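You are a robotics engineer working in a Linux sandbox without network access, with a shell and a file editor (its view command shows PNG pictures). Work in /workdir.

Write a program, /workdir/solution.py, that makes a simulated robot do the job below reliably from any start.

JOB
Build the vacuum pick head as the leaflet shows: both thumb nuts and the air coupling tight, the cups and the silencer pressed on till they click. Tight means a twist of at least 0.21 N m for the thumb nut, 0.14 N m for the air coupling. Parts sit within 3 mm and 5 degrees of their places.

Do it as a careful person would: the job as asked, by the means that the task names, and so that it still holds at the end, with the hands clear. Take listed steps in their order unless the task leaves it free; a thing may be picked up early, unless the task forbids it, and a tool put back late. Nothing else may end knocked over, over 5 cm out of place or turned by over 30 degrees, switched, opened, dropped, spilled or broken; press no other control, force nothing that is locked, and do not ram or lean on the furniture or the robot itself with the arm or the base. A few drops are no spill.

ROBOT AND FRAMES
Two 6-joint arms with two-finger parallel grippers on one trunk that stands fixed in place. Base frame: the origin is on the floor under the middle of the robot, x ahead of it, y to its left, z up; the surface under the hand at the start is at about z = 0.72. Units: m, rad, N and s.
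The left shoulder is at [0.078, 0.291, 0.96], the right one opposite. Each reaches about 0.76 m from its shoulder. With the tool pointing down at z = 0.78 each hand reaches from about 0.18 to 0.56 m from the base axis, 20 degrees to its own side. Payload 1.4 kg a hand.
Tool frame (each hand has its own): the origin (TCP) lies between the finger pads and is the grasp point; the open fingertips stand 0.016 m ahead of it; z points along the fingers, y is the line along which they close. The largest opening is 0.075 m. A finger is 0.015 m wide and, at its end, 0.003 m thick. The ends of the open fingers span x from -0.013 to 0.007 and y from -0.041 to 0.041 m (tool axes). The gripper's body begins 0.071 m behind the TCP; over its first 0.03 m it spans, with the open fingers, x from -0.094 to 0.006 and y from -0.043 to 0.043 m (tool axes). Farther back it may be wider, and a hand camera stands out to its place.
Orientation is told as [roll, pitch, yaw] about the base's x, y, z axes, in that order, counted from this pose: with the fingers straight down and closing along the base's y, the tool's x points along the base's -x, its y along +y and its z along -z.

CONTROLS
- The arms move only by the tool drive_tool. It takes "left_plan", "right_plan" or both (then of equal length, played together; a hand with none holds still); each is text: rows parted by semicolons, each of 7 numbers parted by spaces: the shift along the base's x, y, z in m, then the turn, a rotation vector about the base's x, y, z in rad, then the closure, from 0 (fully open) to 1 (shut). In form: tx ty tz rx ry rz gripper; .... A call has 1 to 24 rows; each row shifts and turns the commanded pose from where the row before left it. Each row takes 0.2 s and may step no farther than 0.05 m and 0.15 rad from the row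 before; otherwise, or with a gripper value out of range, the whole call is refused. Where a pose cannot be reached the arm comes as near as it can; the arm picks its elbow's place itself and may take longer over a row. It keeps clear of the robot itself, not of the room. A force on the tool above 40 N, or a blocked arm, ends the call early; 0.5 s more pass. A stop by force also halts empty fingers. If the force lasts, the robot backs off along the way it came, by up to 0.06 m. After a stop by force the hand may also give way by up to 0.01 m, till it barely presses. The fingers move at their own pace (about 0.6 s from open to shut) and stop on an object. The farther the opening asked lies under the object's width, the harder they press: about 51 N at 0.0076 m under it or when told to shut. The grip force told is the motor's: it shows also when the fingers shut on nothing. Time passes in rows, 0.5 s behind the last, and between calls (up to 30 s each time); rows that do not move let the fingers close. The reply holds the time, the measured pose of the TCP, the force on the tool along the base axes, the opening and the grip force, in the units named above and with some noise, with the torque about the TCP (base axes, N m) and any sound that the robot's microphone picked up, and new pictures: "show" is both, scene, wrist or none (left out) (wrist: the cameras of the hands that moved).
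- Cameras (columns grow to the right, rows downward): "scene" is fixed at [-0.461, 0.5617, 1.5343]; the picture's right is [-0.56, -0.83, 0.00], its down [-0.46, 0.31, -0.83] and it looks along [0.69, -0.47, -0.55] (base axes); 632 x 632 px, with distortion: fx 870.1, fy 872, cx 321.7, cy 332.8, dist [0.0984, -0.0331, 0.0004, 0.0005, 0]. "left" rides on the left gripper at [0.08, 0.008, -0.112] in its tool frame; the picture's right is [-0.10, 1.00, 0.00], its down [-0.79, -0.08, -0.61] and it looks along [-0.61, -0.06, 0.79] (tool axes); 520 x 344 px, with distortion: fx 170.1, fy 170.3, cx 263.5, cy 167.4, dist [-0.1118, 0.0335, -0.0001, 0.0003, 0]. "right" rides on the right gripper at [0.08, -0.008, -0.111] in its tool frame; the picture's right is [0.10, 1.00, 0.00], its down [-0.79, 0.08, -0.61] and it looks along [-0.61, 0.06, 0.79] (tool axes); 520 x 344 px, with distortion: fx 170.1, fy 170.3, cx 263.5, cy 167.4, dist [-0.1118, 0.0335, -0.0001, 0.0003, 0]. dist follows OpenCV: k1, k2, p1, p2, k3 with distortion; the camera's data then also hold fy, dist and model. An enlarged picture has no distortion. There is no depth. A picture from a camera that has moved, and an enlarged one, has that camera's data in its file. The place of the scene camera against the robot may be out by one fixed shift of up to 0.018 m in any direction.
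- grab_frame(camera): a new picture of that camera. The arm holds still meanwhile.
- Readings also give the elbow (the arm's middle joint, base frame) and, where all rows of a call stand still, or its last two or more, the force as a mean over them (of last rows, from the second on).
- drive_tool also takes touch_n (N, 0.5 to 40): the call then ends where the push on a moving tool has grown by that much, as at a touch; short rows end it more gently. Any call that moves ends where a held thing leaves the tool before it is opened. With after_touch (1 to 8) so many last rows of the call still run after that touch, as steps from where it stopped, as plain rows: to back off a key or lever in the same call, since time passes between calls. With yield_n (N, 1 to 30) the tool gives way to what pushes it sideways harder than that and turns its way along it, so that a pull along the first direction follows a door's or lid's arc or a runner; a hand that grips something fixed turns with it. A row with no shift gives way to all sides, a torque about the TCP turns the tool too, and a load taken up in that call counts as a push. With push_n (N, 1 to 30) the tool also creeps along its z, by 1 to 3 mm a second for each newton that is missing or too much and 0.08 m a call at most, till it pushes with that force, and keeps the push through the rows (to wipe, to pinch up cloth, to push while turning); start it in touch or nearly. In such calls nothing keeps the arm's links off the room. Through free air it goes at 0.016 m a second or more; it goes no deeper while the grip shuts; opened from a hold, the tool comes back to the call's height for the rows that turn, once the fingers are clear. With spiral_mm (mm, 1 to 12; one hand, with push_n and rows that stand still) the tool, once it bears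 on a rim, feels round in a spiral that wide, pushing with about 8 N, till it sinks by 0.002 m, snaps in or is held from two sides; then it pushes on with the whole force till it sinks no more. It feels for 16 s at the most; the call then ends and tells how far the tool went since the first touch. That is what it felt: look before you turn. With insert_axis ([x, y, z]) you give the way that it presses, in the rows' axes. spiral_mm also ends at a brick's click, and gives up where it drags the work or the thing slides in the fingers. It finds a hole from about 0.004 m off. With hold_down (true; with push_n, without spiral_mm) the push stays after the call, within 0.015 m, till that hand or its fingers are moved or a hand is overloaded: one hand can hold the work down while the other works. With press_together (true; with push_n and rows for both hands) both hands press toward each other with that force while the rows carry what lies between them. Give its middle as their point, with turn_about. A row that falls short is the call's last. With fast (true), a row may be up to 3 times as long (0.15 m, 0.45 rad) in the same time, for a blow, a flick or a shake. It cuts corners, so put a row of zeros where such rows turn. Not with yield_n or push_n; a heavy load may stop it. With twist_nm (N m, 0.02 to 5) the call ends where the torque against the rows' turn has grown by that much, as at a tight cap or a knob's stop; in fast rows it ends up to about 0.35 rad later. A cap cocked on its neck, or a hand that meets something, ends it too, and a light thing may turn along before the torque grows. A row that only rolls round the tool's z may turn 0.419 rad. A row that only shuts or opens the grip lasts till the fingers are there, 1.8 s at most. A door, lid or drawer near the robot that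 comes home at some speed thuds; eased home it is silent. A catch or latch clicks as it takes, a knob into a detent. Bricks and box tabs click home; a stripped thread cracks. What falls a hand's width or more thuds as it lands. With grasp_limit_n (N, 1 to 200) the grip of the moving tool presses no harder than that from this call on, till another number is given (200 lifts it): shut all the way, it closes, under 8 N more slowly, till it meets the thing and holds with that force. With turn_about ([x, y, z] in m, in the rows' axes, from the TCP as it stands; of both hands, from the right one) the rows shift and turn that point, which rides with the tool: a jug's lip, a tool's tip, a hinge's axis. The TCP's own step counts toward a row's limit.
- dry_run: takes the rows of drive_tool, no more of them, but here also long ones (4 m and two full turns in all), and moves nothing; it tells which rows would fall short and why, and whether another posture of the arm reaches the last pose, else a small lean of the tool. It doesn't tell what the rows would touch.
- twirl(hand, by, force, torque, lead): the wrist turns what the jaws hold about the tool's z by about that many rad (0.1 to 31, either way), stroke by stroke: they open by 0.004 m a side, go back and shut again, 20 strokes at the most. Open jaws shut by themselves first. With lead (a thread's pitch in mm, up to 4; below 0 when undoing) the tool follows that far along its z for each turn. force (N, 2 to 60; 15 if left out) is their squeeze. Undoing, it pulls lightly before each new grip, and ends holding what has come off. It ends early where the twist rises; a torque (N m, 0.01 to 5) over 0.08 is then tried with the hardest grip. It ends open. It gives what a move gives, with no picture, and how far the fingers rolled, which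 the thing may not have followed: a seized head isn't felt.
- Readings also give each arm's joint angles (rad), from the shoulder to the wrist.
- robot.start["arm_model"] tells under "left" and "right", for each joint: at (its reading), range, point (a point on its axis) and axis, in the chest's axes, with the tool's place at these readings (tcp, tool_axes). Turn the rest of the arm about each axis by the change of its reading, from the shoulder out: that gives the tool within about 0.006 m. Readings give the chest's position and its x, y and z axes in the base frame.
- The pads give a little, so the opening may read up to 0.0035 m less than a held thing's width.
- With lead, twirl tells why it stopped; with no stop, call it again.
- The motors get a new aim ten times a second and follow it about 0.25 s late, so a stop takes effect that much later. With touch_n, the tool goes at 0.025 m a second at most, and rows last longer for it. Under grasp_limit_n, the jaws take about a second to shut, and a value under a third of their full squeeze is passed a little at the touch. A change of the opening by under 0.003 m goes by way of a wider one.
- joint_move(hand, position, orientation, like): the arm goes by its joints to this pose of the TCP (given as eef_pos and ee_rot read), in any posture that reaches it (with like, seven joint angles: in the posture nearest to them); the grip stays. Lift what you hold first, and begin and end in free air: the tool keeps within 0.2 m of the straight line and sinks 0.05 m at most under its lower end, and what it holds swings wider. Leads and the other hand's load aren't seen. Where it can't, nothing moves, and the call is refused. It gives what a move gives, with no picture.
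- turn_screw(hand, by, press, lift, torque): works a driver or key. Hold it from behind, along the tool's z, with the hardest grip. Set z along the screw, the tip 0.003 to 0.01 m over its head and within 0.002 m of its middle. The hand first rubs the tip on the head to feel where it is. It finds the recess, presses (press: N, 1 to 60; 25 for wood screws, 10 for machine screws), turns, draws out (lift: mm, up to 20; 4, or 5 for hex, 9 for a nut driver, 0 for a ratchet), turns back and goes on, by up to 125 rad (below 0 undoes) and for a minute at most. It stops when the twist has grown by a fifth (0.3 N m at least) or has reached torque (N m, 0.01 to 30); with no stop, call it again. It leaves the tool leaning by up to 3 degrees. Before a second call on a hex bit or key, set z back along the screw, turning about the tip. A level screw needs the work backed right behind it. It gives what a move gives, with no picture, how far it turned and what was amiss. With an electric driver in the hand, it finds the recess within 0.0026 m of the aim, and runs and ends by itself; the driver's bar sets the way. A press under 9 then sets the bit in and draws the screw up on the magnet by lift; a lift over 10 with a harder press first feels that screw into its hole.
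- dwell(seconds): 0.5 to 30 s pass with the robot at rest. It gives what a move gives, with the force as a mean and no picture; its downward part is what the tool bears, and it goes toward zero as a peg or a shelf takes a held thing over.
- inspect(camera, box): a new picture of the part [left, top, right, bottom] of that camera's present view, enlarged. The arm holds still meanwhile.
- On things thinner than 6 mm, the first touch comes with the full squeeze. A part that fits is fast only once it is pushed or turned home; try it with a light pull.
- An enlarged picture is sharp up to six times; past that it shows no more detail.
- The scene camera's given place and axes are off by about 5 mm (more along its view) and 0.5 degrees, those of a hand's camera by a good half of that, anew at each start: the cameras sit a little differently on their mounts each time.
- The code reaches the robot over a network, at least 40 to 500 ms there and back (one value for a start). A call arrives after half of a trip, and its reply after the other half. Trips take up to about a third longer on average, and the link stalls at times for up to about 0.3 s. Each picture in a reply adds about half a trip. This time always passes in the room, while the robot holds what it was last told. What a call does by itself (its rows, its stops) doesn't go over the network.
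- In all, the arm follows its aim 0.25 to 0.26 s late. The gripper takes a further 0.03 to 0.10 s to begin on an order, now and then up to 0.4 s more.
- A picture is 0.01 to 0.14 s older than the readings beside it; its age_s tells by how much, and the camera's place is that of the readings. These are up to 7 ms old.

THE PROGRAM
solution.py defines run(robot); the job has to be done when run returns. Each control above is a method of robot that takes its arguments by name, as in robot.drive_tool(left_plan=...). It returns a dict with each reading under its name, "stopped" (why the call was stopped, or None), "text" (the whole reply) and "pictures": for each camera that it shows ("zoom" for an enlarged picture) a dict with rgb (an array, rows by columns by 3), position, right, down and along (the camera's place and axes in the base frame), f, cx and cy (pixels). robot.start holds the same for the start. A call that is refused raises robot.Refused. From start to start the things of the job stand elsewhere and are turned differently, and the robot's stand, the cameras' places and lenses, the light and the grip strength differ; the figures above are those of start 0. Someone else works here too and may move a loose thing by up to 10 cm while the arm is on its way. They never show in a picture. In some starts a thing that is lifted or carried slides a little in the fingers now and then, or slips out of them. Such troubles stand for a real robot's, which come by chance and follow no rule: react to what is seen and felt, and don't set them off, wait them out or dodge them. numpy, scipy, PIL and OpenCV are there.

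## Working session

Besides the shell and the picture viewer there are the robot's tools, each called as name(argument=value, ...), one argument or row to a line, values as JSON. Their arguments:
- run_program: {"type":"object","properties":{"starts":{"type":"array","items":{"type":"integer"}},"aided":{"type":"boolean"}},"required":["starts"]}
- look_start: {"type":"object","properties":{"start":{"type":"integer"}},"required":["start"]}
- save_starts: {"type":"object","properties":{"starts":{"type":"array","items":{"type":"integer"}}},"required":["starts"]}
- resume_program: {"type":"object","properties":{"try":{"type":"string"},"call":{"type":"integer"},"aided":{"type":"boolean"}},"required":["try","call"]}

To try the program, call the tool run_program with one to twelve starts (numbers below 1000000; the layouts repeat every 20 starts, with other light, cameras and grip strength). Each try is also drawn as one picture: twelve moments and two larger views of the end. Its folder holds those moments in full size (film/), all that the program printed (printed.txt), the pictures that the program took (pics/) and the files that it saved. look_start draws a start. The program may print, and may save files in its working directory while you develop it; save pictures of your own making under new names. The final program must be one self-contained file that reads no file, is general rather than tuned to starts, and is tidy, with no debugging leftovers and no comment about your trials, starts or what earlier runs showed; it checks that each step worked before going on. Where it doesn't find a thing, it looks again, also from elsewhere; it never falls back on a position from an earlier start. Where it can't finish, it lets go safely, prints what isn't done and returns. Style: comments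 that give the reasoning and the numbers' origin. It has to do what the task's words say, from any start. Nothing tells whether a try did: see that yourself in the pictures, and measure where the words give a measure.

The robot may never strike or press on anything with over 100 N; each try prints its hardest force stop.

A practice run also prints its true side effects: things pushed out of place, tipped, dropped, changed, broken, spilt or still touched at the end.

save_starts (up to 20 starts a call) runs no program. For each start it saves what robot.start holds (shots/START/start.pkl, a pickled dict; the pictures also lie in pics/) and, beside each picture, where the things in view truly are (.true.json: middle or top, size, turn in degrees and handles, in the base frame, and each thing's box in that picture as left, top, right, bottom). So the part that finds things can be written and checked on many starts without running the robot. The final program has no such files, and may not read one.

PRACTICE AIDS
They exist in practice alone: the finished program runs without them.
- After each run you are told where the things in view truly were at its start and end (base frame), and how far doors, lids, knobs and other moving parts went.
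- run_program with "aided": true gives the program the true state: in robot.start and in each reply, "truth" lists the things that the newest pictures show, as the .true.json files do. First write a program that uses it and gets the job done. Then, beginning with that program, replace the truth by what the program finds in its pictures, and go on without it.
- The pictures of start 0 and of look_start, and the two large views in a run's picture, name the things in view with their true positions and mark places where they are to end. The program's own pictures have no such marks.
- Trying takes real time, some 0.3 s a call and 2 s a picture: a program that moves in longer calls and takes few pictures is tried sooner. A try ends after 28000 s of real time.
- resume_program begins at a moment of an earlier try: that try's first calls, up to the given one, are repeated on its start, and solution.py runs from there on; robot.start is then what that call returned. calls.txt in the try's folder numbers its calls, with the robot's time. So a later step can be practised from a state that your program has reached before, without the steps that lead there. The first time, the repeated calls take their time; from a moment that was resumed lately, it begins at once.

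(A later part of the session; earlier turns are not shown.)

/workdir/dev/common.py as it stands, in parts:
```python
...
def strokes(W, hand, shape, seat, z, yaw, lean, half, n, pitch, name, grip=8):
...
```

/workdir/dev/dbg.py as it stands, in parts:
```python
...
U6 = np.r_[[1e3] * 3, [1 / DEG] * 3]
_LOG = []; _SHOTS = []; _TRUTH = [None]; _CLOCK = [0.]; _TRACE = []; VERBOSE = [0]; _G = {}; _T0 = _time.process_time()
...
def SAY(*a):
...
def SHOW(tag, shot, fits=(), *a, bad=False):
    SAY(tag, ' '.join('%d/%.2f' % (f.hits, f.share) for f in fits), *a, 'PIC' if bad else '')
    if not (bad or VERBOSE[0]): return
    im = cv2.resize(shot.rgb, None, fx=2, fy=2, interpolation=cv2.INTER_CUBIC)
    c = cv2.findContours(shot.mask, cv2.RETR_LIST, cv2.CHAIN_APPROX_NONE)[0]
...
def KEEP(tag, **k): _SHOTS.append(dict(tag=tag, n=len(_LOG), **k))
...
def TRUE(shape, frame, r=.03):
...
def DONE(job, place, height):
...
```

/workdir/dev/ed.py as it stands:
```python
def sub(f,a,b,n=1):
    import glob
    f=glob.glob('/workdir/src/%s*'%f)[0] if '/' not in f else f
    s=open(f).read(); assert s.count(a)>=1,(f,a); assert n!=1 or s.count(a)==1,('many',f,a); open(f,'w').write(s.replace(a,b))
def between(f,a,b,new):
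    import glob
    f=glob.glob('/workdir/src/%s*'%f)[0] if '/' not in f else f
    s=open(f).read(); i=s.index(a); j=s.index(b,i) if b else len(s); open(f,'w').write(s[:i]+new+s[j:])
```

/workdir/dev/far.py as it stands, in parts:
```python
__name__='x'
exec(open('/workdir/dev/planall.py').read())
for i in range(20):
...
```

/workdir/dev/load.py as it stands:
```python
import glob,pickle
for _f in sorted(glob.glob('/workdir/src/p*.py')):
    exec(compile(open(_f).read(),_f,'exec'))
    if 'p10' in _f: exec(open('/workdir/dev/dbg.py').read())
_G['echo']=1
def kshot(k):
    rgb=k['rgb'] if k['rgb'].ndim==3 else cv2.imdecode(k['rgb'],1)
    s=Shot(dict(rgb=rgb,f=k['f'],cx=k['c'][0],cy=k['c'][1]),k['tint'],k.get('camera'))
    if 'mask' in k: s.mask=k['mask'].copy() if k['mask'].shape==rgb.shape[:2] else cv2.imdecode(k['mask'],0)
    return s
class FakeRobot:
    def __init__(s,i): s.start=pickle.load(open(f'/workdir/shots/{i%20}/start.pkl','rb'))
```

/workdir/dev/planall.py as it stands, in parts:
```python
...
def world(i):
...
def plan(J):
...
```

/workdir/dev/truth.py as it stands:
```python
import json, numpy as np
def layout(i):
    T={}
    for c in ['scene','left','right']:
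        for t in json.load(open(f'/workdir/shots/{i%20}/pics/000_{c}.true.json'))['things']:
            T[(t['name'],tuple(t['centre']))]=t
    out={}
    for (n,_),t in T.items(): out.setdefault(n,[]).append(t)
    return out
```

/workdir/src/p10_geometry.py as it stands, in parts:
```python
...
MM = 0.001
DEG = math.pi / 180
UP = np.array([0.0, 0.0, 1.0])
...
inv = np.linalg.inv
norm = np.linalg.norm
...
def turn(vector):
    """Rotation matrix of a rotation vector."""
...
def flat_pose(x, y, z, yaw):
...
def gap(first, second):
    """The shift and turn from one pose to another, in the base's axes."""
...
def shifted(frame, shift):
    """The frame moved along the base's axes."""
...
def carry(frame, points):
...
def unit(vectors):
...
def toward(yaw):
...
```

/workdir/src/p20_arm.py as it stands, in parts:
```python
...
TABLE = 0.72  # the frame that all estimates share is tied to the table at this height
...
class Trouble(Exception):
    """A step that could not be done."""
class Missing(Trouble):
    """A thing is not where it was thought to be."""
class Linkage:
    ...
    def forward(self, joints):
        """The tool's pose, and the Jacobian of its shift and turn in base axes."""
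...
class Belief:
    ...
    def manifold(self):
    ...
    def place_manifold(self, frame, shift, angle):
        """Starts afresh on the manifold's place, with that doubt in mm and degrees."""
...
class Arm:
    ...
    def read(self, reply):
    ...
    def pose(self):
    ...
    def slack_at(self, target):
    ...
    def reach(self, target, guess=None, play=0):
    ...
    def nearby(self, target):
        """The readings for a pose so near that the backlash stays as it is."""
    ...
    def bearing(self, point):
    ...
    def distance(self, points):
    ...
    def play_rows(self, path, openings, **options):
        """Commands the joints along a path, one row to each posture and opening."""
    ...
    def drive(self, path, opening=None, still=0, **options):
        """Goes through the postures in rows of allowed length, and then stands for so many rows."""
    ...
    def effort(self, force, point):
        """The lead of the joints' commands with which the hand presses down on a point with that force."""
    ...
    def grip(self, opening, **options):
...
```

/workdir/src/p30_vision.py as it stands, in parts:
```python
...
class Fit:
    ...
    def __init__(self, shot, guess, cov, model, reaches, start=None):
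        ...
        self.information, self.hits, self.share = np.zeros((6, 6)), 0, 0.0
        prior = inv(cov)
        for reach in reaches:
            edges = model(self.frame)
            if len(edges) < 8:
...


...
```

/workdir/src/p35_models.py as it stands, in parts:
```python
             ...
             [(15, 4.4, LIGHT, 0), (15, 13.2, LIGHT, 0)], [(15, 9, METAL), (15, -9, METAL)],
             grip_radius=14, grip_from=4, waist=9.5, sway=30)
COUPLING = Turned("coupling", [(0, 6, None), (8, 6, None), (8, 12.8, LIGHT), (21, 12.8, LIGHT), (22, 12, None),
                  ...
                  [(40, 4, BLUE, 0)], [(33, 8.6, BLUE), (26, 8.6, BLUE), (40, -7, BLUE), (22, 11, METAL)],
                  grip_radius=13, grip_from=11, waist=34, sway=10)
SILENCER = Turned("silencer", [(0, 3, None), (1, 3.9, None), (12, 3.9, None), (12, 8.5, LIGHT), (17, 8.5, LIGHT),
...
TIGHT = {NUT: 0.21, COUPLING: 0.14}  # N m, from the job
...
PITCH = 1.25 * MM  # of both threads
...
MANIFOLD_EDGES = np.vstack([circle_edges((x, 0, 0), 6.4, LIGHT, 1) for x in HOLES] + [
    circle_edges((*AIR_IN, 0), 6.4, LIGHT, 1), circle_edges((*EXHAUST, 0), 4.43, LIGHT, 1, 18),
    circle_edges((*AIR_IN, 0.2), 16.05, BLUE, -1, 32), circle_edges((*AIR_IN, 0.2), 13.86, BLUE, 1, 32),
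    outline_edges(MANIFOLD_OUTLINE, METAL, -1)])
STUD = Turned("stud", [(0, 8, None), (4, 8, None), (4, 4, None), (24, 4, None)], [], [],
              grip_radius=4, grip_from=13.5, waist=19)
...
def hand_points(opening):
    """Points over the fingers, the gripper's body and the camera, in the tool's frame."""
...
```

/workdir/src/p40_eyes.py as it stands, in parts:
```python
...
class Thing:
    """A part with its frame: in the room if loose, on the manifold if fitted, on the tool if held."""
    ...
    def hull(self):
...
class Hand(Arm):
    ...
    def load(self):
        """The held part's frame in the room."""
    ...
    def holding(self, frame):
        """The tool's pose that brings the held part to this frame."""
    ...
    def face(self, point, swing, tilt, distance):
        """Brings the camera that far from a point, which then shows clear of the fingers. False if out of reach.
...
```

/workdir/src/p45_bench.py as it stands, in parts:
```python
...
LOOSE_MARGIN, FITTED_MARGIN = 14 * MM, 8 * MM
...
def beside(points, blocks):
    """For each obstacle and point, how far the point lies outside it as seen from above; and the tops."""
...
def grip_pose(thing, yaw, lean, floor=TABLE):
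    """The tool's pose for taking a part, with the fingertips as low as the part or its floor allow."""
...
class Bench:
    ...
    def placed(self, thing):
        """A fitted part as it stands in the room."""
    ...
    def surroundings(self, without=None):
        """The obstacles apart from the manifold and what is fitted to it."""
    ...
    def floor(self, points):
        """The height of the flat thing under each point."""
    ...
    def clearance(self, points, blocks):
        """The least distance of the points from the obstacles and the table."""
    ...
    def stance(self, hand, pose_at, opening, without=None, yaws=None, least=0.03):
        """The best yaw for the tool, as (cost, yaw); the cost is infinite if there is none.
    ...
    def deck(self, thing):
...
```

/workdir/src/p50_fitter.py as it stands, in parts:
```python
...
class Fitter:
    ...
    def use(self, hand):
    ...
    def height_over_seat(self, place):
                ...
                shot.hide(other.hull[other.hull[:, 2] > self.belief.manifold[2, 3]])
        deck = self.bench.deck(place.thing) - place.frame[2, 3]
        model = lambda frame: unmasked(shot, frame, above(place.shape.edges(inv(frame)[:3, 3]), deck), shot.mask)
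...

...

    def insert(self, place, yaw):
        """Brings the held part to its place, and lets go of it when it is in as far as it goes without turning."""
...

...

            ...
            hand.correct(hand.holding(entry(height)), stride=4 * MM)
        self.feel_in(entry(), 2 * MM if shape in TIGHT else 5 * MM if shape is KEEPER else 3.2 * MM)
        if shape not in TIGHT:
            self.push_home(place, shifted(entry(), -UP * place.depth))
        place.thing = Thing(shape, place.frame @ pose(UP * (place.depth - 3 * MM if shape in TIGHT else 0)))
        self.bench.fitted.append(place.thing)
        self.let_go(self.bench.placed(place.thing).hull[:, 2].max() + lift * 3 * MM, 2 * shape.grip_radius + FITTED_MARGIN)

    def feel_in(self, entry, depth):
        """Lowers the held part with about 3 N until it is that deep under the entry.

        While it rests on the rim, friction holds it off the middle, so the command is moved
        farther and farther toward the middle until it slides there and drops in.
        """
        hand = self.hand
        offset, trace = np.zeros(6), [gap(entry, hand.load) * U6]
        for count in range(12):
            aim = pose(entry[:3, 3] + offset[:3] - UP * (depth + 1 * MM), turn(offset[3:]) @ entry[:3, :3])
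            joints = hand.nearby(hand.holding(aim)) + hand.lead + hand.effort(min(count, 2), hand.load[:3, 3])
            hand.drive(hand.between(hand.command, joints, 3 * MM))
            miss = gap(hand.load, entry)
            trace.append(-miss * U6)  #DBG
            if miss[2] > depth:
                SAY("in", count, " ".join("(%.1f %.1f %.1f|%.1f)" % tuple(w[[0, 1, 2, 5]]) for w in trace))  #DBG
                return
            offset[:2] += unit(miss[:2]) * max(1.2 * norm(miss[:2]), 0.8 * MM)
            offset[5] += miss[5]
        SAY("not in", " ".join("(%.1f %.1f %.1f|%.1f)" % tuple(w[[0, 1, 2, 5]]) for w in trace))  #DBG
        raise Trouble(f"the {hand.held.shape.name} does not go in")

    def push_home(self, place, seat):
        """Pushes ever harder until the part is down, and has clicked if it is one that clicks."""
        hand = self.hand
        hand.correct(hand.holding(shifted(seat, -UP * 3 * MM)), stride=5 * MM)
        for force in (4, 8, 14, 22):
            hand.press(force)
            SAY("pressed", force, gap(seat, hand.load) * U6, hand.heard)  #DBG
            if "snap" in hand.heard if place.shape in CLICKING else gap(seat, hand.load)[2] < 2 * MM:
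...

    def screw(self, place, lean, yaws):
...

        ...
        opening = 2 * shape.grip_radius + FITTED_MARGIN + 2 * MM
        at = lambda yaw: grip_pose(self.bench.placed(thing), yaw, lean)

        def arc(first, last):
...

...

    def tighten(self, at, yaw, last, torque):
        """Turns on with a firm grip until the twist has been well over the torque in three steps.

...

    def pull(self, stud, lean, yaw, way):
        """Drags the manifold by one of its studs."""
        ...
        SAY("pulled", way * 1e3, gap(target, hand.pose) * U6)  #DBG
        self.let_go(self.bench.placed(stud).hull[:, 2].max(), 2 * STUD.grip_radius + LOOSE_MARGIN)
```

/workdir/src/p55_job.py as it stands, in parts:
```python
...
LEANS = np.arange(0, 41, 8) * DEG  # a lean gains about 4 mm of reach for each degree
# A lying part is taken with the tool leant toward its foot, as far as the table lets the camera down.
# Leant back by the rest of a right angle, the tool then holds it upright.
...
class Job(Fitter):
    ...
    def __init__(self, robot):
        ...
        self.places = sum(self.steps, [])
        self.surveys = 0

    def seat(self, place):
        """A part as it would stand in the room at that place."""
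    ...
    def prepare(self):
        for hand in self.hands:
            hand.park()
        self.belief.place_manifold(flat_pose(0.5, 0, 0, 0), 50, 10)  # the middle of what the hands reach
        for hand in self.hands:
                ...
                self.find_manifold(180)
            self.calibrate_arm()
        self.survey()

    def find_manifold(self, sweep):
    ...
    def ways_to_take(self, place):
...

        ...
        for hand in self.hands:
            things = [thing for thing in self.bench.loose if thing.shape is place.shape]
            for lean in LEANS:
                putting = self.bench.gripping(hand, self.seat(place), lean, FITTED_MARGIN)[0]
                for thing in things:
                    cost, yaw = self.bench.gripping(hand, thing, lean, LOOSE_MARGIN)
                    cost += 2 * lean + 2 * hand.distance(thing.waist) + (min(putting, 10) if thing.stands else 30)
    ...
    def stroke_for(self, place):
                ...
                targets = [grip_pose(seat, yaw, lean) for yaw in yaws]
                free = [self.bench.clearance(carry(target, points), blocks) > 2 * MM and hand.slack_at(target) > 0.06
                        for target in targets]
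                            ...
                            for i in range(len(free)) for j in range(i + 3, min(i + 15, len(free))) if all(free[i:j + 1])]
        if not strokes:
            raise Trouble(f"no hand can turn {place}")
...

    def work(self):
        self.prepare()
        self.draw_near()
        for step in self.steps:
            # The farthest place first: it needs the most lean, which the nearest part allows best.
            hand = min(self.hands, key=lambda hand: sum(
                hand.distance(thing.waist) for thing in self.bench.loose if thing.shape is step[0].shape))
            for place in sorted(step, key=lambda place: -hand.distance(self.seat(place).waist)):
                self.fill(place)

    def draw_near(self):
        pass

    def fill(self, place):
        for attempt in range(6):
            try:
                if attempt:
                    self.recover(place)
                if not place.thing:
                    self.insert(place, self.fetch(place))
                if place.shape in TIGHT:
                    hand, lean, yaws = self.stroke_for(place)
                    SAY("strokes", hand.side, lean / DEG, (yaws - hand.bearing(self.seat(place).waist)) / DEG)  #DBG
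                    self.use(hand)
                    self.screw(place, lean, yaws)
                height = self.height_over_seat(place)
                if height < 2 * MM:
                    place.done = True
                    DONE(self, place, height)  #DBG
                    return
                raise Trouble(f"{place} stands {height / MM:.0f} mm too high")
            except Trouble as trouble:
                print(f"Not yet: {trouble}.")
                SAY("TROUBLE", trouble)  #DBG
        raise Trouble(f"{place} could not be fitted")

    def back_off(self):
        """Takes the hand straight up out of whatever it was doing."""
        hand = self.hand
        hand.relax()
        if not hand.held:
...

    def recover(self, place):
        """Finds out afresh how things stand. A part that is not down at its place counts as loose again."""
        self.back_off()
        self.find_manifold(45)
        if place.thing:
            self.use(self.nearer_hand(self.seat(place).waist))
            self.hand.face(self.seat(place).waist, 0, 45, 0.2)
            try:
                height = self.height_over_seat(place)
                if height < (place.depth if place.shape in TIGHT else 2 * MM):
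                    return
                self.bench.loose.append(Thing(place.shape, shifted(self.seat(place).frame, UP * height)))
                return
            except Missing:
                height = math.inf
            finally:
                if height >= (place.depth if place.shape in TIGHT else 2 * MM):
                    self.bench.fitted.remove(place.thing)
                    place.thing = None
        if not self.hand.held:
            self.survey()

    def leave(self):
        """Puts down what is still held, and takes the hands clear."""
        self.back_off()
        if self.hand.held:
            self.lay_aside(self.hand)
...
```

View /workdir/view/o.jpg

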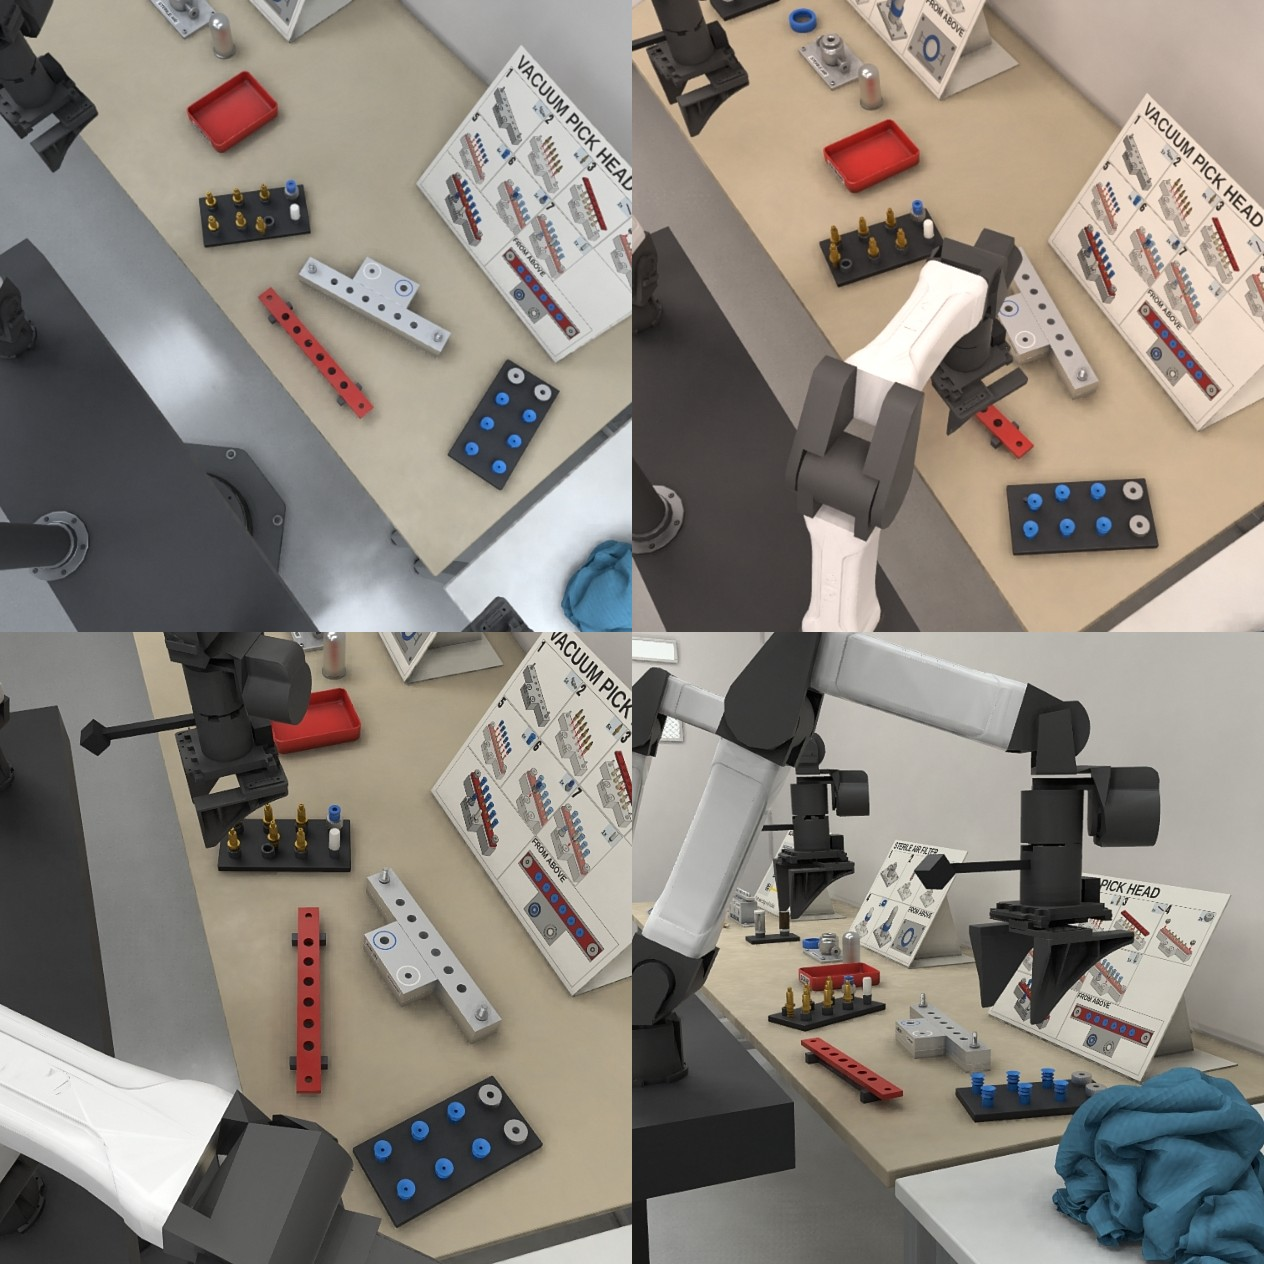

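```bash
cd /workdir && grep -h "REPLY" runs/*/trace.txt | sed -E 's/^\[[0-9]+ [0-9]+s\] //' | sed -E 's/[0-9.]+/N/g' | cut -c1-200 | sort | uniq -c | sort -rn | head; grep -h -B3 -A3 "left the" runs/028*/trace.txt | cut -c1-200 | head -30; grep -h "\] man " runs/029*/trace.txt | awk '{split($4,a,"/"); print a[2]}' | sort -n | head -20 | tr '\n' ' '
```

```text
     12 REPLY right None heard: snap
      2 REPLY left None heard: snap
      1 REPLY right stopped in row N (right hand): the held thing left the tool; the commanded pose is now the measured one stopped in row N (right hand): the held thing left the tool; the commanded pose is n
0.68 0.68 0.73 0.76 0.78 0.80 0.80 0.81 0.81 0.81 0.81 0.82 0.82 0.82 0.82 0.83 0.83 0.83 0.84 0.84 
```

```bash
cd /workdir && cat > /tmp/e.py <<'E'
import sys; sys.path.insert(0,'/workdir/dev')
from ed import *
between('p50','    def feel_in(self, entry, depth):','    def push_home','''    def feel_in(self, entry, depth):
        """Lowers the held part with about 4 N until it is that deep under the entry.

        While it rests on the rim, friction holds it off the middle, so the command is moved farther
        and farther until it slides there and drops in. The holes forgive about 1 mm; if the middle
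        was seen worse than that, spots on a ring round it are tried.
        """
        hand = self.hand
        ring = [1.5 * MM * toward(angle * DEG) for angle in range(0, 420, 60) for _ in range(2)]
        offset, spin = np.zeros(3), 0
        trace = [gap(entry, hand.load) * U6]  #DBG
        for count, spot in enumerate([np.zeros(3)] * 5 + ring):
            if count:
                way = (spot + miss[:3]) * (1, 1, 0)
                offset += unit(way) * max(1.3 * norm(way), 1.2 * MM)
                offset *= min(1, 8 * MM / norm(offset))  # more would drag the manifold along
                spin += miss[5]
            aim = pose(entry[:3, 3] + offset - UP * (depth + 1.5 * MM), turn(UP * spin) @ entry[:3, :3])
            joints = hand.nearby(hand.holding(aim)) + hand.lead + hand.effort(min(count, 2), hand.load[:3, 3])
            hand.drive(hand.between(hand.command, joints, 2.5 * MM))
            miss = gap(hand.load, entry)
            trace.append(-miss * U6)  #DBG
            if miss[2] > depth:
                SAY("in", count, " ".join("(%.1f %.1f %.1f|%.1f)" % tuple(w[[0, 1, 2, 5]]) for w in trace))  #DBG
                return
        SAY("not in", " ".join("(%.1f %.1f %.1f|%.1f)" % tuple(w[[0, 1, 2, 5]]) for w in trace))  #DBG
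        raise Trouble(f"the {hand.held.shape.name} does not go in")

''')
sub('p50','self.feel_in(entry(), 2 * MM if shape in TIGHT','self.feel_in(entry(), 2.2 * MM if shape in TIGHT')
between('p50','        at = lambda yaw: grip_pose(self.bench.placed(thing), yaw, lean)\n','    def tighten','''        stroke = PITCH * (yaws[0] - yaws[1]) / (2 * math.pi)
        at = lambda yaw: grip_pose(self.bench.placed(thing), yaw, lean)
        aim = lambda yaw: shifted(at(yaw), offset)

        def swing(first, last, opening):
            path = [hand.command]
            for yaw in np.linspace(first, last, int(abs(last - first) / 0.3) + 2)[1:]:
                path.append(hand.reach(aim(yaw), path[-1]))
            path.append(path[-1])
            hand.play_rows(path, [opening] * len(path), fast=True, grasp_limit_n=14)
            offset[:] += 0.35 * gap(hand.pose, at(last))[:3]  # the shaking lets the arm sag
            return last

        yaw = middle = np.mean(yaws)
        rise = self.hover(self.bench.placed(thing), at(yaw), opening - 2 * shape.grip_radius)
        height = self.height_over_seat(place)
        thing.frame = place.frame @ pose(UP * height)
        self.come_down(at(yaw), rise)
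        offset = hand.linkage.forward(hand.joints)[1][:3] @ hand.lead
        while height > -6 * stroke:
            yaw = swing(swing(yaw, yaws[0], opening), yaws[1], 0)
            if hand.opening < 1.6 * shape.grip_radius:
                raise Missing(f"{place} is not between the fingers")
            height -= stroke
            thing.frame = place.frame @ pose(UP * max(height, 0))
            SAY("stroke", height * 1e3, hand.twist, gap(at(yaw), hand.pose) * U6, offset * 1e3, TRUE(shape, hand.pose))  #DBG
            if height < -stroke or height < 1.5 * MM and hand.twist > 0.11:
                tight, yaw = self.tighten(aim, swing(yaw, min(yaws[0], middle + 0.5), opening), yaws[1], TIGHT[shape])
                if tight:
                    thing.frame = place.frame
                    return self.let_go(self.bench.placed(thing).hull[:, 2].max(), opening)
        raise Trouble(f"{place} does not get tight")

''')
between('p50','    def tighten','    def pull','''    def tighten(self, aim, yaw, last, torque):
        """Turns on with a firm grip until the twist has been well over the torque in three steps.

        The twist reads about 0.03 N m high and scatters by 0.04. Returns the success and the yaw.
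        """
        hand = self.hand
        wanted, firm = torque + 0.09, 0
        hand.grip(0, grasp_limit_n=FULL_GRIP)
        while yaw > last and firm < 3:
            yaw -= 0.03 if hand.twist > 0.1 else 0.07
            hand.drive([hand.nearby(aim(yaw))], still=1)
            SAY("tighten", hand.twist, (hand.command - hand.joints) * 1e3, TRUE(None, hand.pose))  #DBG
            firm += hand.twist > wanted
        return firm == 3, yaw

''')
sub('p35','grip_radius=14, grip_from=4,','grip_radius=14, grip_from=5.5,')
sub('p35','grip_radius=13, grip_from=11,','grip_radius=13, grip_from=12.5,')

# dataset of fits
sub('dev/dbg.py',"    if not (bad or VERBOSE[0]): return\n","""    if tag in ('load', 'part', 'seat', 'man') and _G.get('keep', 1):
        KEEP(tag, what=a[0], rgb=cv2.imencode('.jpg', shot.rgb, [cv2.IMWRITE_JPEG_QUALITY, 95])[1], f=shot.focal, c=shot.centre, mask=cv2.imencode('.png', shot.mask)[1], tint=shot.tint, camera=shot.camera,
             frame=fits[0].frame, guess=fits[0].guess, prior=fits[0].prior, share=fits[0].share, fitted=[(t.shape.name, t.frame) for t in _G['job'].bench.fitted])
    if not (bad or VERBOSE[0]): return
""")
sub('p30',"        prior = inv(cov)\n","        prior = inv(cov)\n        self.guess, self.prior = guess, cov  #DBG\n")

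between('p55','    def work(self):','    def back_off','''    def work(self):
        self.prepare()
        self.persist(self.draw_near)
        for step in self.steps:
            # The farthest place first: it needs the most lean, which the nearest part allows best.
            hand = min(self.hands, key=lambda hand: sum(
                hand.distance(thing.waist) for thing in self.bench.loose if thing.shape is step[0].shape))
            for place in sorted(step, key=lambda place: -hand.distance(self.seat(place).waist)):
                self.persist(lambda: self.fill(place), place)

    def persist(self, action, place=None):
        """Tries an action up to six times, and takes stock anew between the tries."""
        for attempt in range(6):
            try:
                if attempt:
                    self.recover(place)
                return action()
            except Trouble as trouble:
                print(f"Not yet: {trouble}.")
                SAY("TROUBLE", trouble)  #DBG
        raise Trouble("six tries in a row have failed")

    def draw_near(self):
        """Drags the manifold toward the arms if its places need much lean, by well under 5 cm and 30 degrees."""
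        seats = np.array([place.frame[:3, 3] for place in self.places])
        blocks = self.bench.surroundings()

        def cost(shift, spin):
            frame = shifted(self.origin, (-shift, 0, 0)) @ flat_pose(0, 0, 0, spin)
            farthest = np.min([hand.distance(carry(frame, seats)) for hand in self.hands], axis=0).max()
            blocked = beside(carry(frame, MANIFOLD_EDGES[:, :3]), blocks)[0].min() < 12 * MM
            return max(farthest, EASY_REACH) + 0.5 * shift + 0.02 * abs(spin) + blocked * (shift > 0), frame

        goal = min([cost(0, 0)] + [cost(shift * MM, spin * DEG) for shift in (24, 30, 36) for spin in range(-15, 16, 5)],
                   key=lambda choice: choice[0])[1]
        # A pull at one end swings the other one back by two fifths of it, so the ends take turns.
        for _ in range(5):
            way_of = lambda stud: ((goal - self.belief.manifold) @ stud.frame)[:3, 3]
            stud = max(self.bench.fitted, key=lambda stud: norm(way_of(stud)))
            if norm(way_of(stud)) < 12 * MM:
                return
            stances = [(*self.bench.gripping(hand, self.bench.placed(stud), lean, LOOSE_MARGIN, without=stud), lean, hand)
                       for hand in self.hands for lean in LEANS]
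            _, yaw, lean, hand = min(stances, key=lambda stance: stance[0] + 2 * stance[2])
            if yaw is None:
                return
            self.use(hand)
            self.pull(stud, lean, yaw, way_of(stud))

    def fill(self, place):
        if not place.thing:
            self.insert(place, self.fetch(place))
        if place.shape in TIGHT:
            hand, lean, yaws = self.stroke_for(place)
            SAY("strokes", hand.side, lean / DEG, (yaws - hand.bearing(self.seat(place).waist)) / DEG)  #DBG
            self.use(hand)
            self.screw(place, lean, yaws)
        height = self.height_over_seat(place)
        if height > 2 * MM:
            raise Trouble(f"{place} stands {height / MM:.0f} mm too high")
        place.done = True
        DONE(self, place, height)  #DBG

''')
between('p55','    def recover(self, place):','    def leave','''    def recover(self, place):
        """Finds out afresh how things stand."""
        self.back_off()
        self.find_manifold(45)
        if not self.hand.held and not (place and self.review(place)):
            self.survey()

    def review(self, place):
        """Whether a part is seen at this place. One that is not down there counts as loose again."""
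        seat = self.seat(place)
        self.use(self.nearer_hand(seat.waist))
        self.hand.face(seat.waist, 0, 45, 0.2)
        if place.thing:
            self.bench.fitted.remove(place.thing)
            place.thing = None
        try:
            height = self.height_over_seat(place)
        except Missing:
            return False
        if height < (place.depth - 2 * MM if place.shape in TIGHT else 2 * MM):
            self.occupy(place, height)
        else:
            self.bench.loose.append(Thing(place.shape, shifted(self.seat(place).frame, UP * height)))
        return True

''')
sub('p55','''            self.calibrate_arm()
        self.survey()
''','''            self.persist(self.calibrate_arm)
        self.survey()
        self.origin = self.belief.manifold
''')
sub('p55','''        self.surveys = 0
''','''        self.surveys = 0
        self.origin = None  # where the manifold was found
''')
sub('p55','''# A lying part is taken''','''EASY_REACH = 0.555  # m from an arm's axis, at which a place needs about 24 degrees of lean
# A lying part is taken''')
sub('p55','''        for hand in self.hands:
            things = [thing for thing in self.bench.loose if thing.shape is place.shape]
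            for lean in LEANS:''','''        things = [thing for thing in self.bench.loose if thing.shape is place.shape]
        on_manifold = [thing for thing in things if self.bench.floor(thing.waist) > TABLE + 30 * MM]
        things = on_manifold or things  # those are in the way
        for hand in self.hands:
            for lean in LEANS:''')
sub('p50','''        place.thing = Thing(shape, place.frame @ pose(UP * (place.depth - 3 * MM if shape in TIGHT else 0)))
        self.bench.fitted.append(place.thing)
''','''        self.occupy(place, place.depth - 3 * MM if shape in TIGHT else 0)
''')
sub('p50','''    def insert(self, place, yaw):''','''    def occupy(self, place, height):
        """Notes that a part is in its place, that high over its seat."""
        place.thing = Thing(place.shape, place.frame @ pose(UP * height))
        self.bench.fitted.append(place.thing)

    def insert(self, place, yaw):''')
sub('p50','deck = self.bench.deck(place.thing) - place.frame[2, 3]','deck = self.bench.deck(place) - place.frame[2, 3]')
sub('p50','''        self.let_go(self.bench.placed(stud).hull[:, 2].max(), 2 * STUD.grip_radius + LOOSE_MARGIN)''','''        top = self.bench.placed(stud).hull[:, 2].max()
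        self.let_go(top, 2 * STUD.grip_radius + LOOSE_MARGIN)''')
E
python3 /tmp/e.py; grep -n "def pull" -A16 src/p50*
```

```text
335:    def pull(self, stud, lean, yaw, way):
336-        """Drags the manifold by one of its studs."""
337-        hand = self.hand
338-        rise = self.hover(self.bench.placed(stud), grip_pose(self.bench.placed(stud), yaw, lean), LOOSE_MARGIN)
339-        self.follow_manifold(self.manifold_shot(5 * MM))
340-        target = grip_pose(self.bench.placed(stud), yaw, lean)
341-        self.come_down(target, rise)
342-        hand.grip(0, grasp_limit_n=FULL_GRIP)
343-        # The soft arm trails by about 12 mm under the manifold's friction.
344-        hand.drive(np.array(hand.route([shifted(target, way + unit(way) * 12 * MM)], 6 * MM)) + hand.lead, still=1)
345-        SAY("pulled", way * 1e3, gap(target, hand.pose) * U6)  #DBG
346-        top = self.bench.placed(stud).hull[:, 2].max()
347-        self.let_go(top, 2 * STUD.grip_radius + LOOSE_MARGIN)
```

```bash
cd /workdir && cat > /tmp/e.py <<'E'
import sys; sys.path.insert(0,'/workdir/dev')
from ed import *
between('p50','        SAY("pulled", way','', '''        # The bar turns about a point some way beyond its middle.
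        along, across, _ = gap(target, hand.pose)[:3] @ self.belief.manifold[:3, :3]
        self.belief.place_manifold(self.belief.manifold @ flat_pose(along, 0.3 * across, 0, 0.7 * across / stud.frame[0, 3]), 8, 3)
        SAY("pulled", way * 1e3, gap(target, hand.pose) * U6)  #DBG
        self.let_go(self.bench.placed(stud).hull[:, 2].max(), 2 * STUD.grip_radius + LOOSE_MARGIN)
        self.follow_manifold(self.manifold_shot(15 * MM))
''')
sub('p55','if not self.hand.held and not (place and self.review(place)):','if place and not self.hand.held and not self.review(place):')
E
python3 /tmp/e.py
cat > dev/far2.py <<'E'
__name__='x'
exec(open('/workdir/dev/planall.py').read())
for i in map(int,sys.argv[1:]):
    J=world(i); J.origin=J.belief.manifold; 
    def pull(stud,lean,yaw,way):
        print(' pull',J.hand.side,round(lean/DEG),(way*1e3).round())
        along, across, _ = way @ J.belief.manifold[:3, :3]
        J.belief.place_manifold(J.belief.manifold @ flat_pose(along, 0.3 * across, 0, 0.7 * across / stud.frame[0, 3]), 8, 3)
    J.pull=pull; J.use=lambda h:setattr(J,'hand',h)
    J.draw_near(); print(i,gap(J.origin,J.belief.manifold)*U6, plan(J),flush=True)
E
(python3 dev/far2.py 1 10 11 > /tmp/a & python3 dev/far2.py 12 7 9 19 >/tmp/b; wait; cat /tmp/a /tmp/b)
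```

```text
 pull left 24 [-57.  -6.   0.]
 pull right 32 [-35.  -9.   0.]
 pull left 0 [-11.  -6.   0.]
1 [-33.79   0.56   0.     0.     0.    11.03] stem r32 l40 l40 l32 l24 l24 | keep l32 | nut r24(l8 140) r24(r40 140) | cup r24 r24 r24 r24 r24 r24 | coup l24(r16 140) | sile l32
 pull left 16 [-24.   0.   0.]
 pull right 24 [-33.   3.   0.]
 pull left 16 [-13.  -0.   0.]
10 [-21.64  -0.59   0.     0.     0.     1.1 ] stem l24 l24 l24 l16 l16 l16 | keep l24 | nut r24R(l8 140) r24(r16 140) | cup l40 r40 r40 r32 r32 r24 | coup l0(l16 140) | sile l8
 pull right 32 [-30.   0.   0.]
 pull left 8 [-37. -13.   0.]
 pull right 24 [-15.  -3.   0.]
11 [-27.59   1.35   0.     0.     0.    -1.25] stem l32 l32 l24 l16 l0 l8 | keep l16 | nut r40(l0 140) r32(r24 120) | cup r32 r32 r32 r24 r24 r24 | coup l32(r32 30) | sile l24
 pull left 32 [-36.   0.   0.]
 pull right 24 [-49.   7.   0.]
 pull left 24 [-19.  -0.   0.]
12 [-33.01  -1.18   0.     0.     0.     1.45] stem l32 l32 l32 l24 l24 l24 | keep r32 | nut r0R(l32 140) r16(r24 140) | cup l32 r40 r40 r32 r32 r24 | coup l16(l16 140) | sile l16
7 [0. 0. 0. 0. 0. 0.] stem l24 l24 l16 l16 l0 l8 | keep l0 | nut r40(l8 140) r24(r0 140) | cup r32 r32 r24 r16 r16 r16 | coup l32(r24 100) | sile l24
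 pull left 8 [-24.   0.   0.]
 pull right 24 [-30. -11.   0.]
 pull left 0 [-11.  -6.   0.]
9 [-21.71   0.5    0.     0.     0.     1.06] stem l40 l32 l24 l24 l24 l32 | keep l16 | nut r32(l0 140) r24(r24 140) | cup r32 r24 r24 r24 r24 r24 | coup l40(r16 140) | sile l40
19 [0. 0. 0. 0. 0. 0.] stem l32 l24 l24 l16 l16 l16 | keep l24 | nut r0R(l8 140) r16(r24 140) | cup l24 r40 r40 r32 r32 r24 | coup l16(l16 140) | sile l16
```

```bash
cd /workdir && cat > /tmp/t.py <<'E'
__name__='x'
exec(open('/workdir/dev/planall.py').read())
J=world(11); O=J.belief.manifold; blocks=J.bench.surroundings(); p=J.steps[4][0]
for shift in (24,30,36,42):
  for dy in (-20,0,20):
    o=[]
    for spin in range(-20,11,5):
        f=shifted(O,(-shift*MM,dy*MM,0))@flat_pose(0,0,0,spin*DEG); w=carry(f,p.frame[:3,3])
        o.append('%d/%d'%(1e3*J.nearer_hand(w).distance(w),1e3*beside(carry(f,MANIFOLD_EDGES[:,:3]),blocks)[0].min()))
    print(shift,dy,o)
J.bench.loose=[]
for pl in J.places[:-2]: J.occupy(pl,0)
for shift in (20,28,36,44,52):
    J.belief.place_manifold(shifted(O,(-shift*MM,0,0)),1,1); w=J.seat(p).waist
    try: h,l,ys=J.stroke_for(p); print(shift,J.nearer_hand(w).distance(w),h.side,l/DEG,(ys-h.bearing(w))/DEG)
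    except Trouble: print(shift,'none')
E
python3 /tmp/t.py
```

```text
24 -20 ['592/63', '597/52', '601/40', '605/27', '608/16', '611/5', '613/-3']
24 0 ['602/63', '606/54', '610/43', '609/33', '608/22', '606/10', '604/0']
24 20 ['601/64', '601/56', '600/47', '600/38', '598/28', '597/17', '595/7']
30 -20 ['587/57', '591/46', '595/34', '599/22', '603/10', '606/0', '608/-5']
30 0 ['596/57', '601/48', '605/38', '604/27', '602/16', '600/5', '598/-3']
30 20 ['596/58', '596/50', '595/41', '594/33', '593/22', '591/11', '589/1']
36 -20 ['582/51', '586/40', '590/28', '594/16', '598/4', '601/-6', '603/-7']
36 0 ['591/51', '596/42', '600/32', '599/21', '597/11', '595/0', '593/-7']
36 20 ['590/52', '590/44', '590/36', '589/27', '588/16', '586/5', '584/-4']
42 -20 ['576/45', '581/34', '585/22', '589/10', '592/0', '596/-7', '597/-11']
42 0 ['586/45', '590/36', '594/26', '593/16', '592/5', '590/-3', '588/-10']
42 20 ['585/46', '585/38', '585/30', '584/21', '582/10', '581/0', '578/-10']
20 none
28 0.6045900483500941 right 32.0 [ 10. -20.]
36 0.5975795116270128 right 32.0 [ 10. -30.]
44 0.5905941236321177 right 32.0 [ 10. -30.]
52 0.5836347873638095 left 24.0 [ 20. -20.]
```

```bash
cd /workdir && cat > /tmp/t.py <<'E'
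__name__='x'
exec(open('/workdir/dev/planall.py').read())
J=world(11); O=J.belief.manifold; p=J.steps[4][0]
J.bench.loose=[]
for pl in J.places[:-2]: J.occupy(pl,0)
points = hand_points(2 * p.shape.grip_radius + FITTED_MARGIN + 2 * MM)
for shift,spin in ((36,0),(36,-20)):
  J.belief.place_manifold(shifted(O,(-shift*MM,0,0))@flat_pose(0,0,0,spin*DEG),1,1); seat=J.seat(p); blocks=J.bench.blocks()
  for h in J.hands:
    print(shift,spin,h.side,h.distance(seat.waist))
    for lean in (20,24,28,32,36,40):
        o=[]
        for sw in range(60,-61,-10):
            t=grip_pose(seat,h.bearing(seat.waist)+sw*DEG,lean*DEG)
            o.append('%3d/%3d'%(1e3*J.bench.clearance(carry(t,points),blocks),max(-99,100*h.slack_at(t))))
        print(lean,' '.join(o))
E
python3 /tmp/t.py
```

```text
36 0 right 0.6079743944975808
20   4/-99   4/-99   4/-99   4/-99   4/-99   4/-99   4/-99   4/-99   4/-99   4/-99   4/-99   4/-99   4/-99
24   4/-99   4/-99   4/-99   3/-99   4/-99   4/-99   4/-99   4/-99   4/-99   4/-99   4/-99   3/-99   4/-99
28   2/-99   3/-99   3/-99   2/-99   3/-99   4/  0   4/  2   4/  0   4/-99   4/-99   3/-99   2/-99   4/-99
32   1/-99   1/-99   4/-99   1/  7   1/ 13   3/ 17   4/ 18   4/ 17   4/ 13   3/  7   1/-99   1/-99   4/-99
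36   0/-99   0/-99   4/  9   0/ 18   0/ 24   1/ 27   4/ 27   4/ 27   4/ 24   1/ 18   0/  9   0/-99   4/-99
40  -2/-99  -2/-99   3/ 19   0/ 27  -2/ 31   0/ 34   3/ 35   3/ 34   3/ 31   0/ 27  -2/ 19   0/-99   2/-99
36 0 left 0.5975795116270128
20   4/-99   4/-99   4/-99   4/-99   4/-99   4/-99   4/-99   4/-99   4/-99   4/-99   4/-99   4/-99   4/-99
24   4/-99   4/-99   4/-99   4/-99   4/-99   3/-99   4/-99   4/-99   3/-99   4/-99   4/-99   4/-99   4/-99
28   4/-99   4/-99   4/-99   4/  1   3/  8   2/ 12   4/ 13   3/ 12   2/  9   3/  1   4/-99   4/-99   4/-99
32   4/-99   4/-99   4/  7   3/ 16   1/ 21   1/ 23   4/ 24   1/ 23   1/ 21   2/ 16   4/  7   4/-99   4/-99
36   4/-99   4/  4   4/ 17   1/ 25   0/ 29   0/ 32   4/ 33   0/ 32   0/ 29   3/ 25   4/ 18   4/  4   4/-99
40   3/-99   3/ 14   3/ 25   0/ 32  -2/ 36   0/ 39   3/ 39  -2/ 39  -2/ 36   4/ 32   3/ 25   4/ 14   4/-99
36 -20 right 0.5915709792888948
20   4/-99   4/-99   4/-99   4/-99   4/-99   4/-99   4/-99   4/-99   4/-99   4/-99   4/-99   4/-99   4/-99
24   4/-99   4/-99   4/-99   4/-99   4/-99   3/ -1   4/  0   4/  0   4/-99   4/-99   4/-99   4/-99   4/-99
28   4/-99   3/-99   2/ -2   3/  8   3/ 14   2/ 16   3/ 17   4/ 16   4/ 14   4/  8   4/ -2   4/-99   3/-99
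32   4/-99   1/ -2   1/ 13   1/ 20   4/ 24   1/ 27   1/ 27   4/ 27   4/ 24   4/ 20   4/ 13   2/ -2   1/-99
36   4/-99   2/ 10   0/ 21   0/ 28   4/ 32   0/ 34   0/ 35   2/ 34   4/ 32   4/ 28   4/ 21   0/ 10   0/-99
40   3/-99   3/ 18  -2/ 28  -2/ 34   3/ 39  -1/ 41  -2/ 42   0/ 41   3/ 39   3/ 34   3/ 28  -2/ 18  -2/-99
36 -20 left 0.6010344623188876
20   4/-99   4/-99   4/-99   4/-99   4/-99   4/-99   4/-99   4/-99   4/-99   4/-99   4/-99   4/-99   4/-99
24   4/-99   4/-99   4/-99   4/-99   4/-99   4/-99   4/-99   3/-99   4/-99   4/-99   3/-99   4/-99   4/-99
28   3/-99   4/-99   4/-99   4/ -6   4/  5   4/  9   3/ 10   2/  9   4/  5   3/ -6   2/-99   3/-99   4/-99
32   1/-99   4/-99   4/  3   4/ 13   4/ 18   1/ 21   1/ 22   1/ 21   4/ 18   1/ 13   1/  3   3/-99   4/-99
36   0/-99   2/  0   4/ 15   4/ 23   4/ 27   0/ 30   0/ 31   0/ 30   3/ 27   0/ 23   0/ 15   4/  0   4/-99
40  -2/-99   1/ 11   3/ 23   3/ 30   3/ 35  -2/ 37  -2/ 38   1/ 37   1/ 35  -2/ 30  -2/ 23   4/ 11   3/-99
```

```bash
cd /workdir && cat > /tmp/e.py <<'E'
import sys; sys.path.insert(0,'/workdir/dev')
from ed import *
between('p55','''                free = [self.bench.clearance''','''        if not strokes:''','''                room = [self.bench.clearance(carry(target, points), blocks) if hand.slack_at(target) > 0.06 else 0
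                        for target in targets]
                for first in range(len(yaws)):
                    for last in range(first + 3, min(first + 15, len(yaws))):
                        least = min(room[first:last + 1])
                        if least > 0.5 * MM:
                            # Long, centred on the arm's direction, upright, and 3 mm clear of all else.
                            worth = (swings[first] - swings[last] - 0.1 * abs(swings[first] + swings[last])
                                     - 2 * lean / DEG - 15 * max(0, 3 - least / MM))
                            strokes.append((worth, hand, lean, yaws[[first, last]]))
''')
sub('p55','0.5 * shift + 0.02','0.25 * shift + 0.02')
E
python3 /tmp/e.py
cat > dev/e22.py <<'E'
def _tighten(self, aim, yaw, last, torque):
    hand = self.hand
    wanted, firm, tw = torque + 0.09, 0, []
    hand.grip(0, grasp_limit_n=FULL_GRIP)
    hand.heard = ''
    while yaw > last:
        yaw -= 0.03 if hand.twist > 0.1 and firm < 6 else 0.07
        hand.drive([hand.nearby(aim(yaw))], still=1)
        SAY("tighten", hand.twist, _LOG[-1]['reply'][hand.side + '_gripper_force'], hand.opening * 1e3, (hand.command - hand.joints) * 1e3, TRUE(None, hand.pose), hand.heard)
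        firm += hand.twist > wanted
        tw.append(hand.twist)
    print(torque, _LOG[-1]['reply'][hand.side + '_gripper_force'], 'max %.2f last %.2f' % (max(tw), np.mean(tw[-4:])), hand.heard)
    return firm >= 3, yaw
Fitter.tighten = _tighten
def _work(self):
    self.prepare()
    self.persist(self.draw_near)
    for place in (self.steps[4][0], self.steps[5][0], self.steps[1][0], self.steps[2][0]):
        self.persist(lambda: self.fill(place), place)
    self.places = []
Job.work = _work
E
python3 build.py dev/e22.py
```

```text
2047 lines
```

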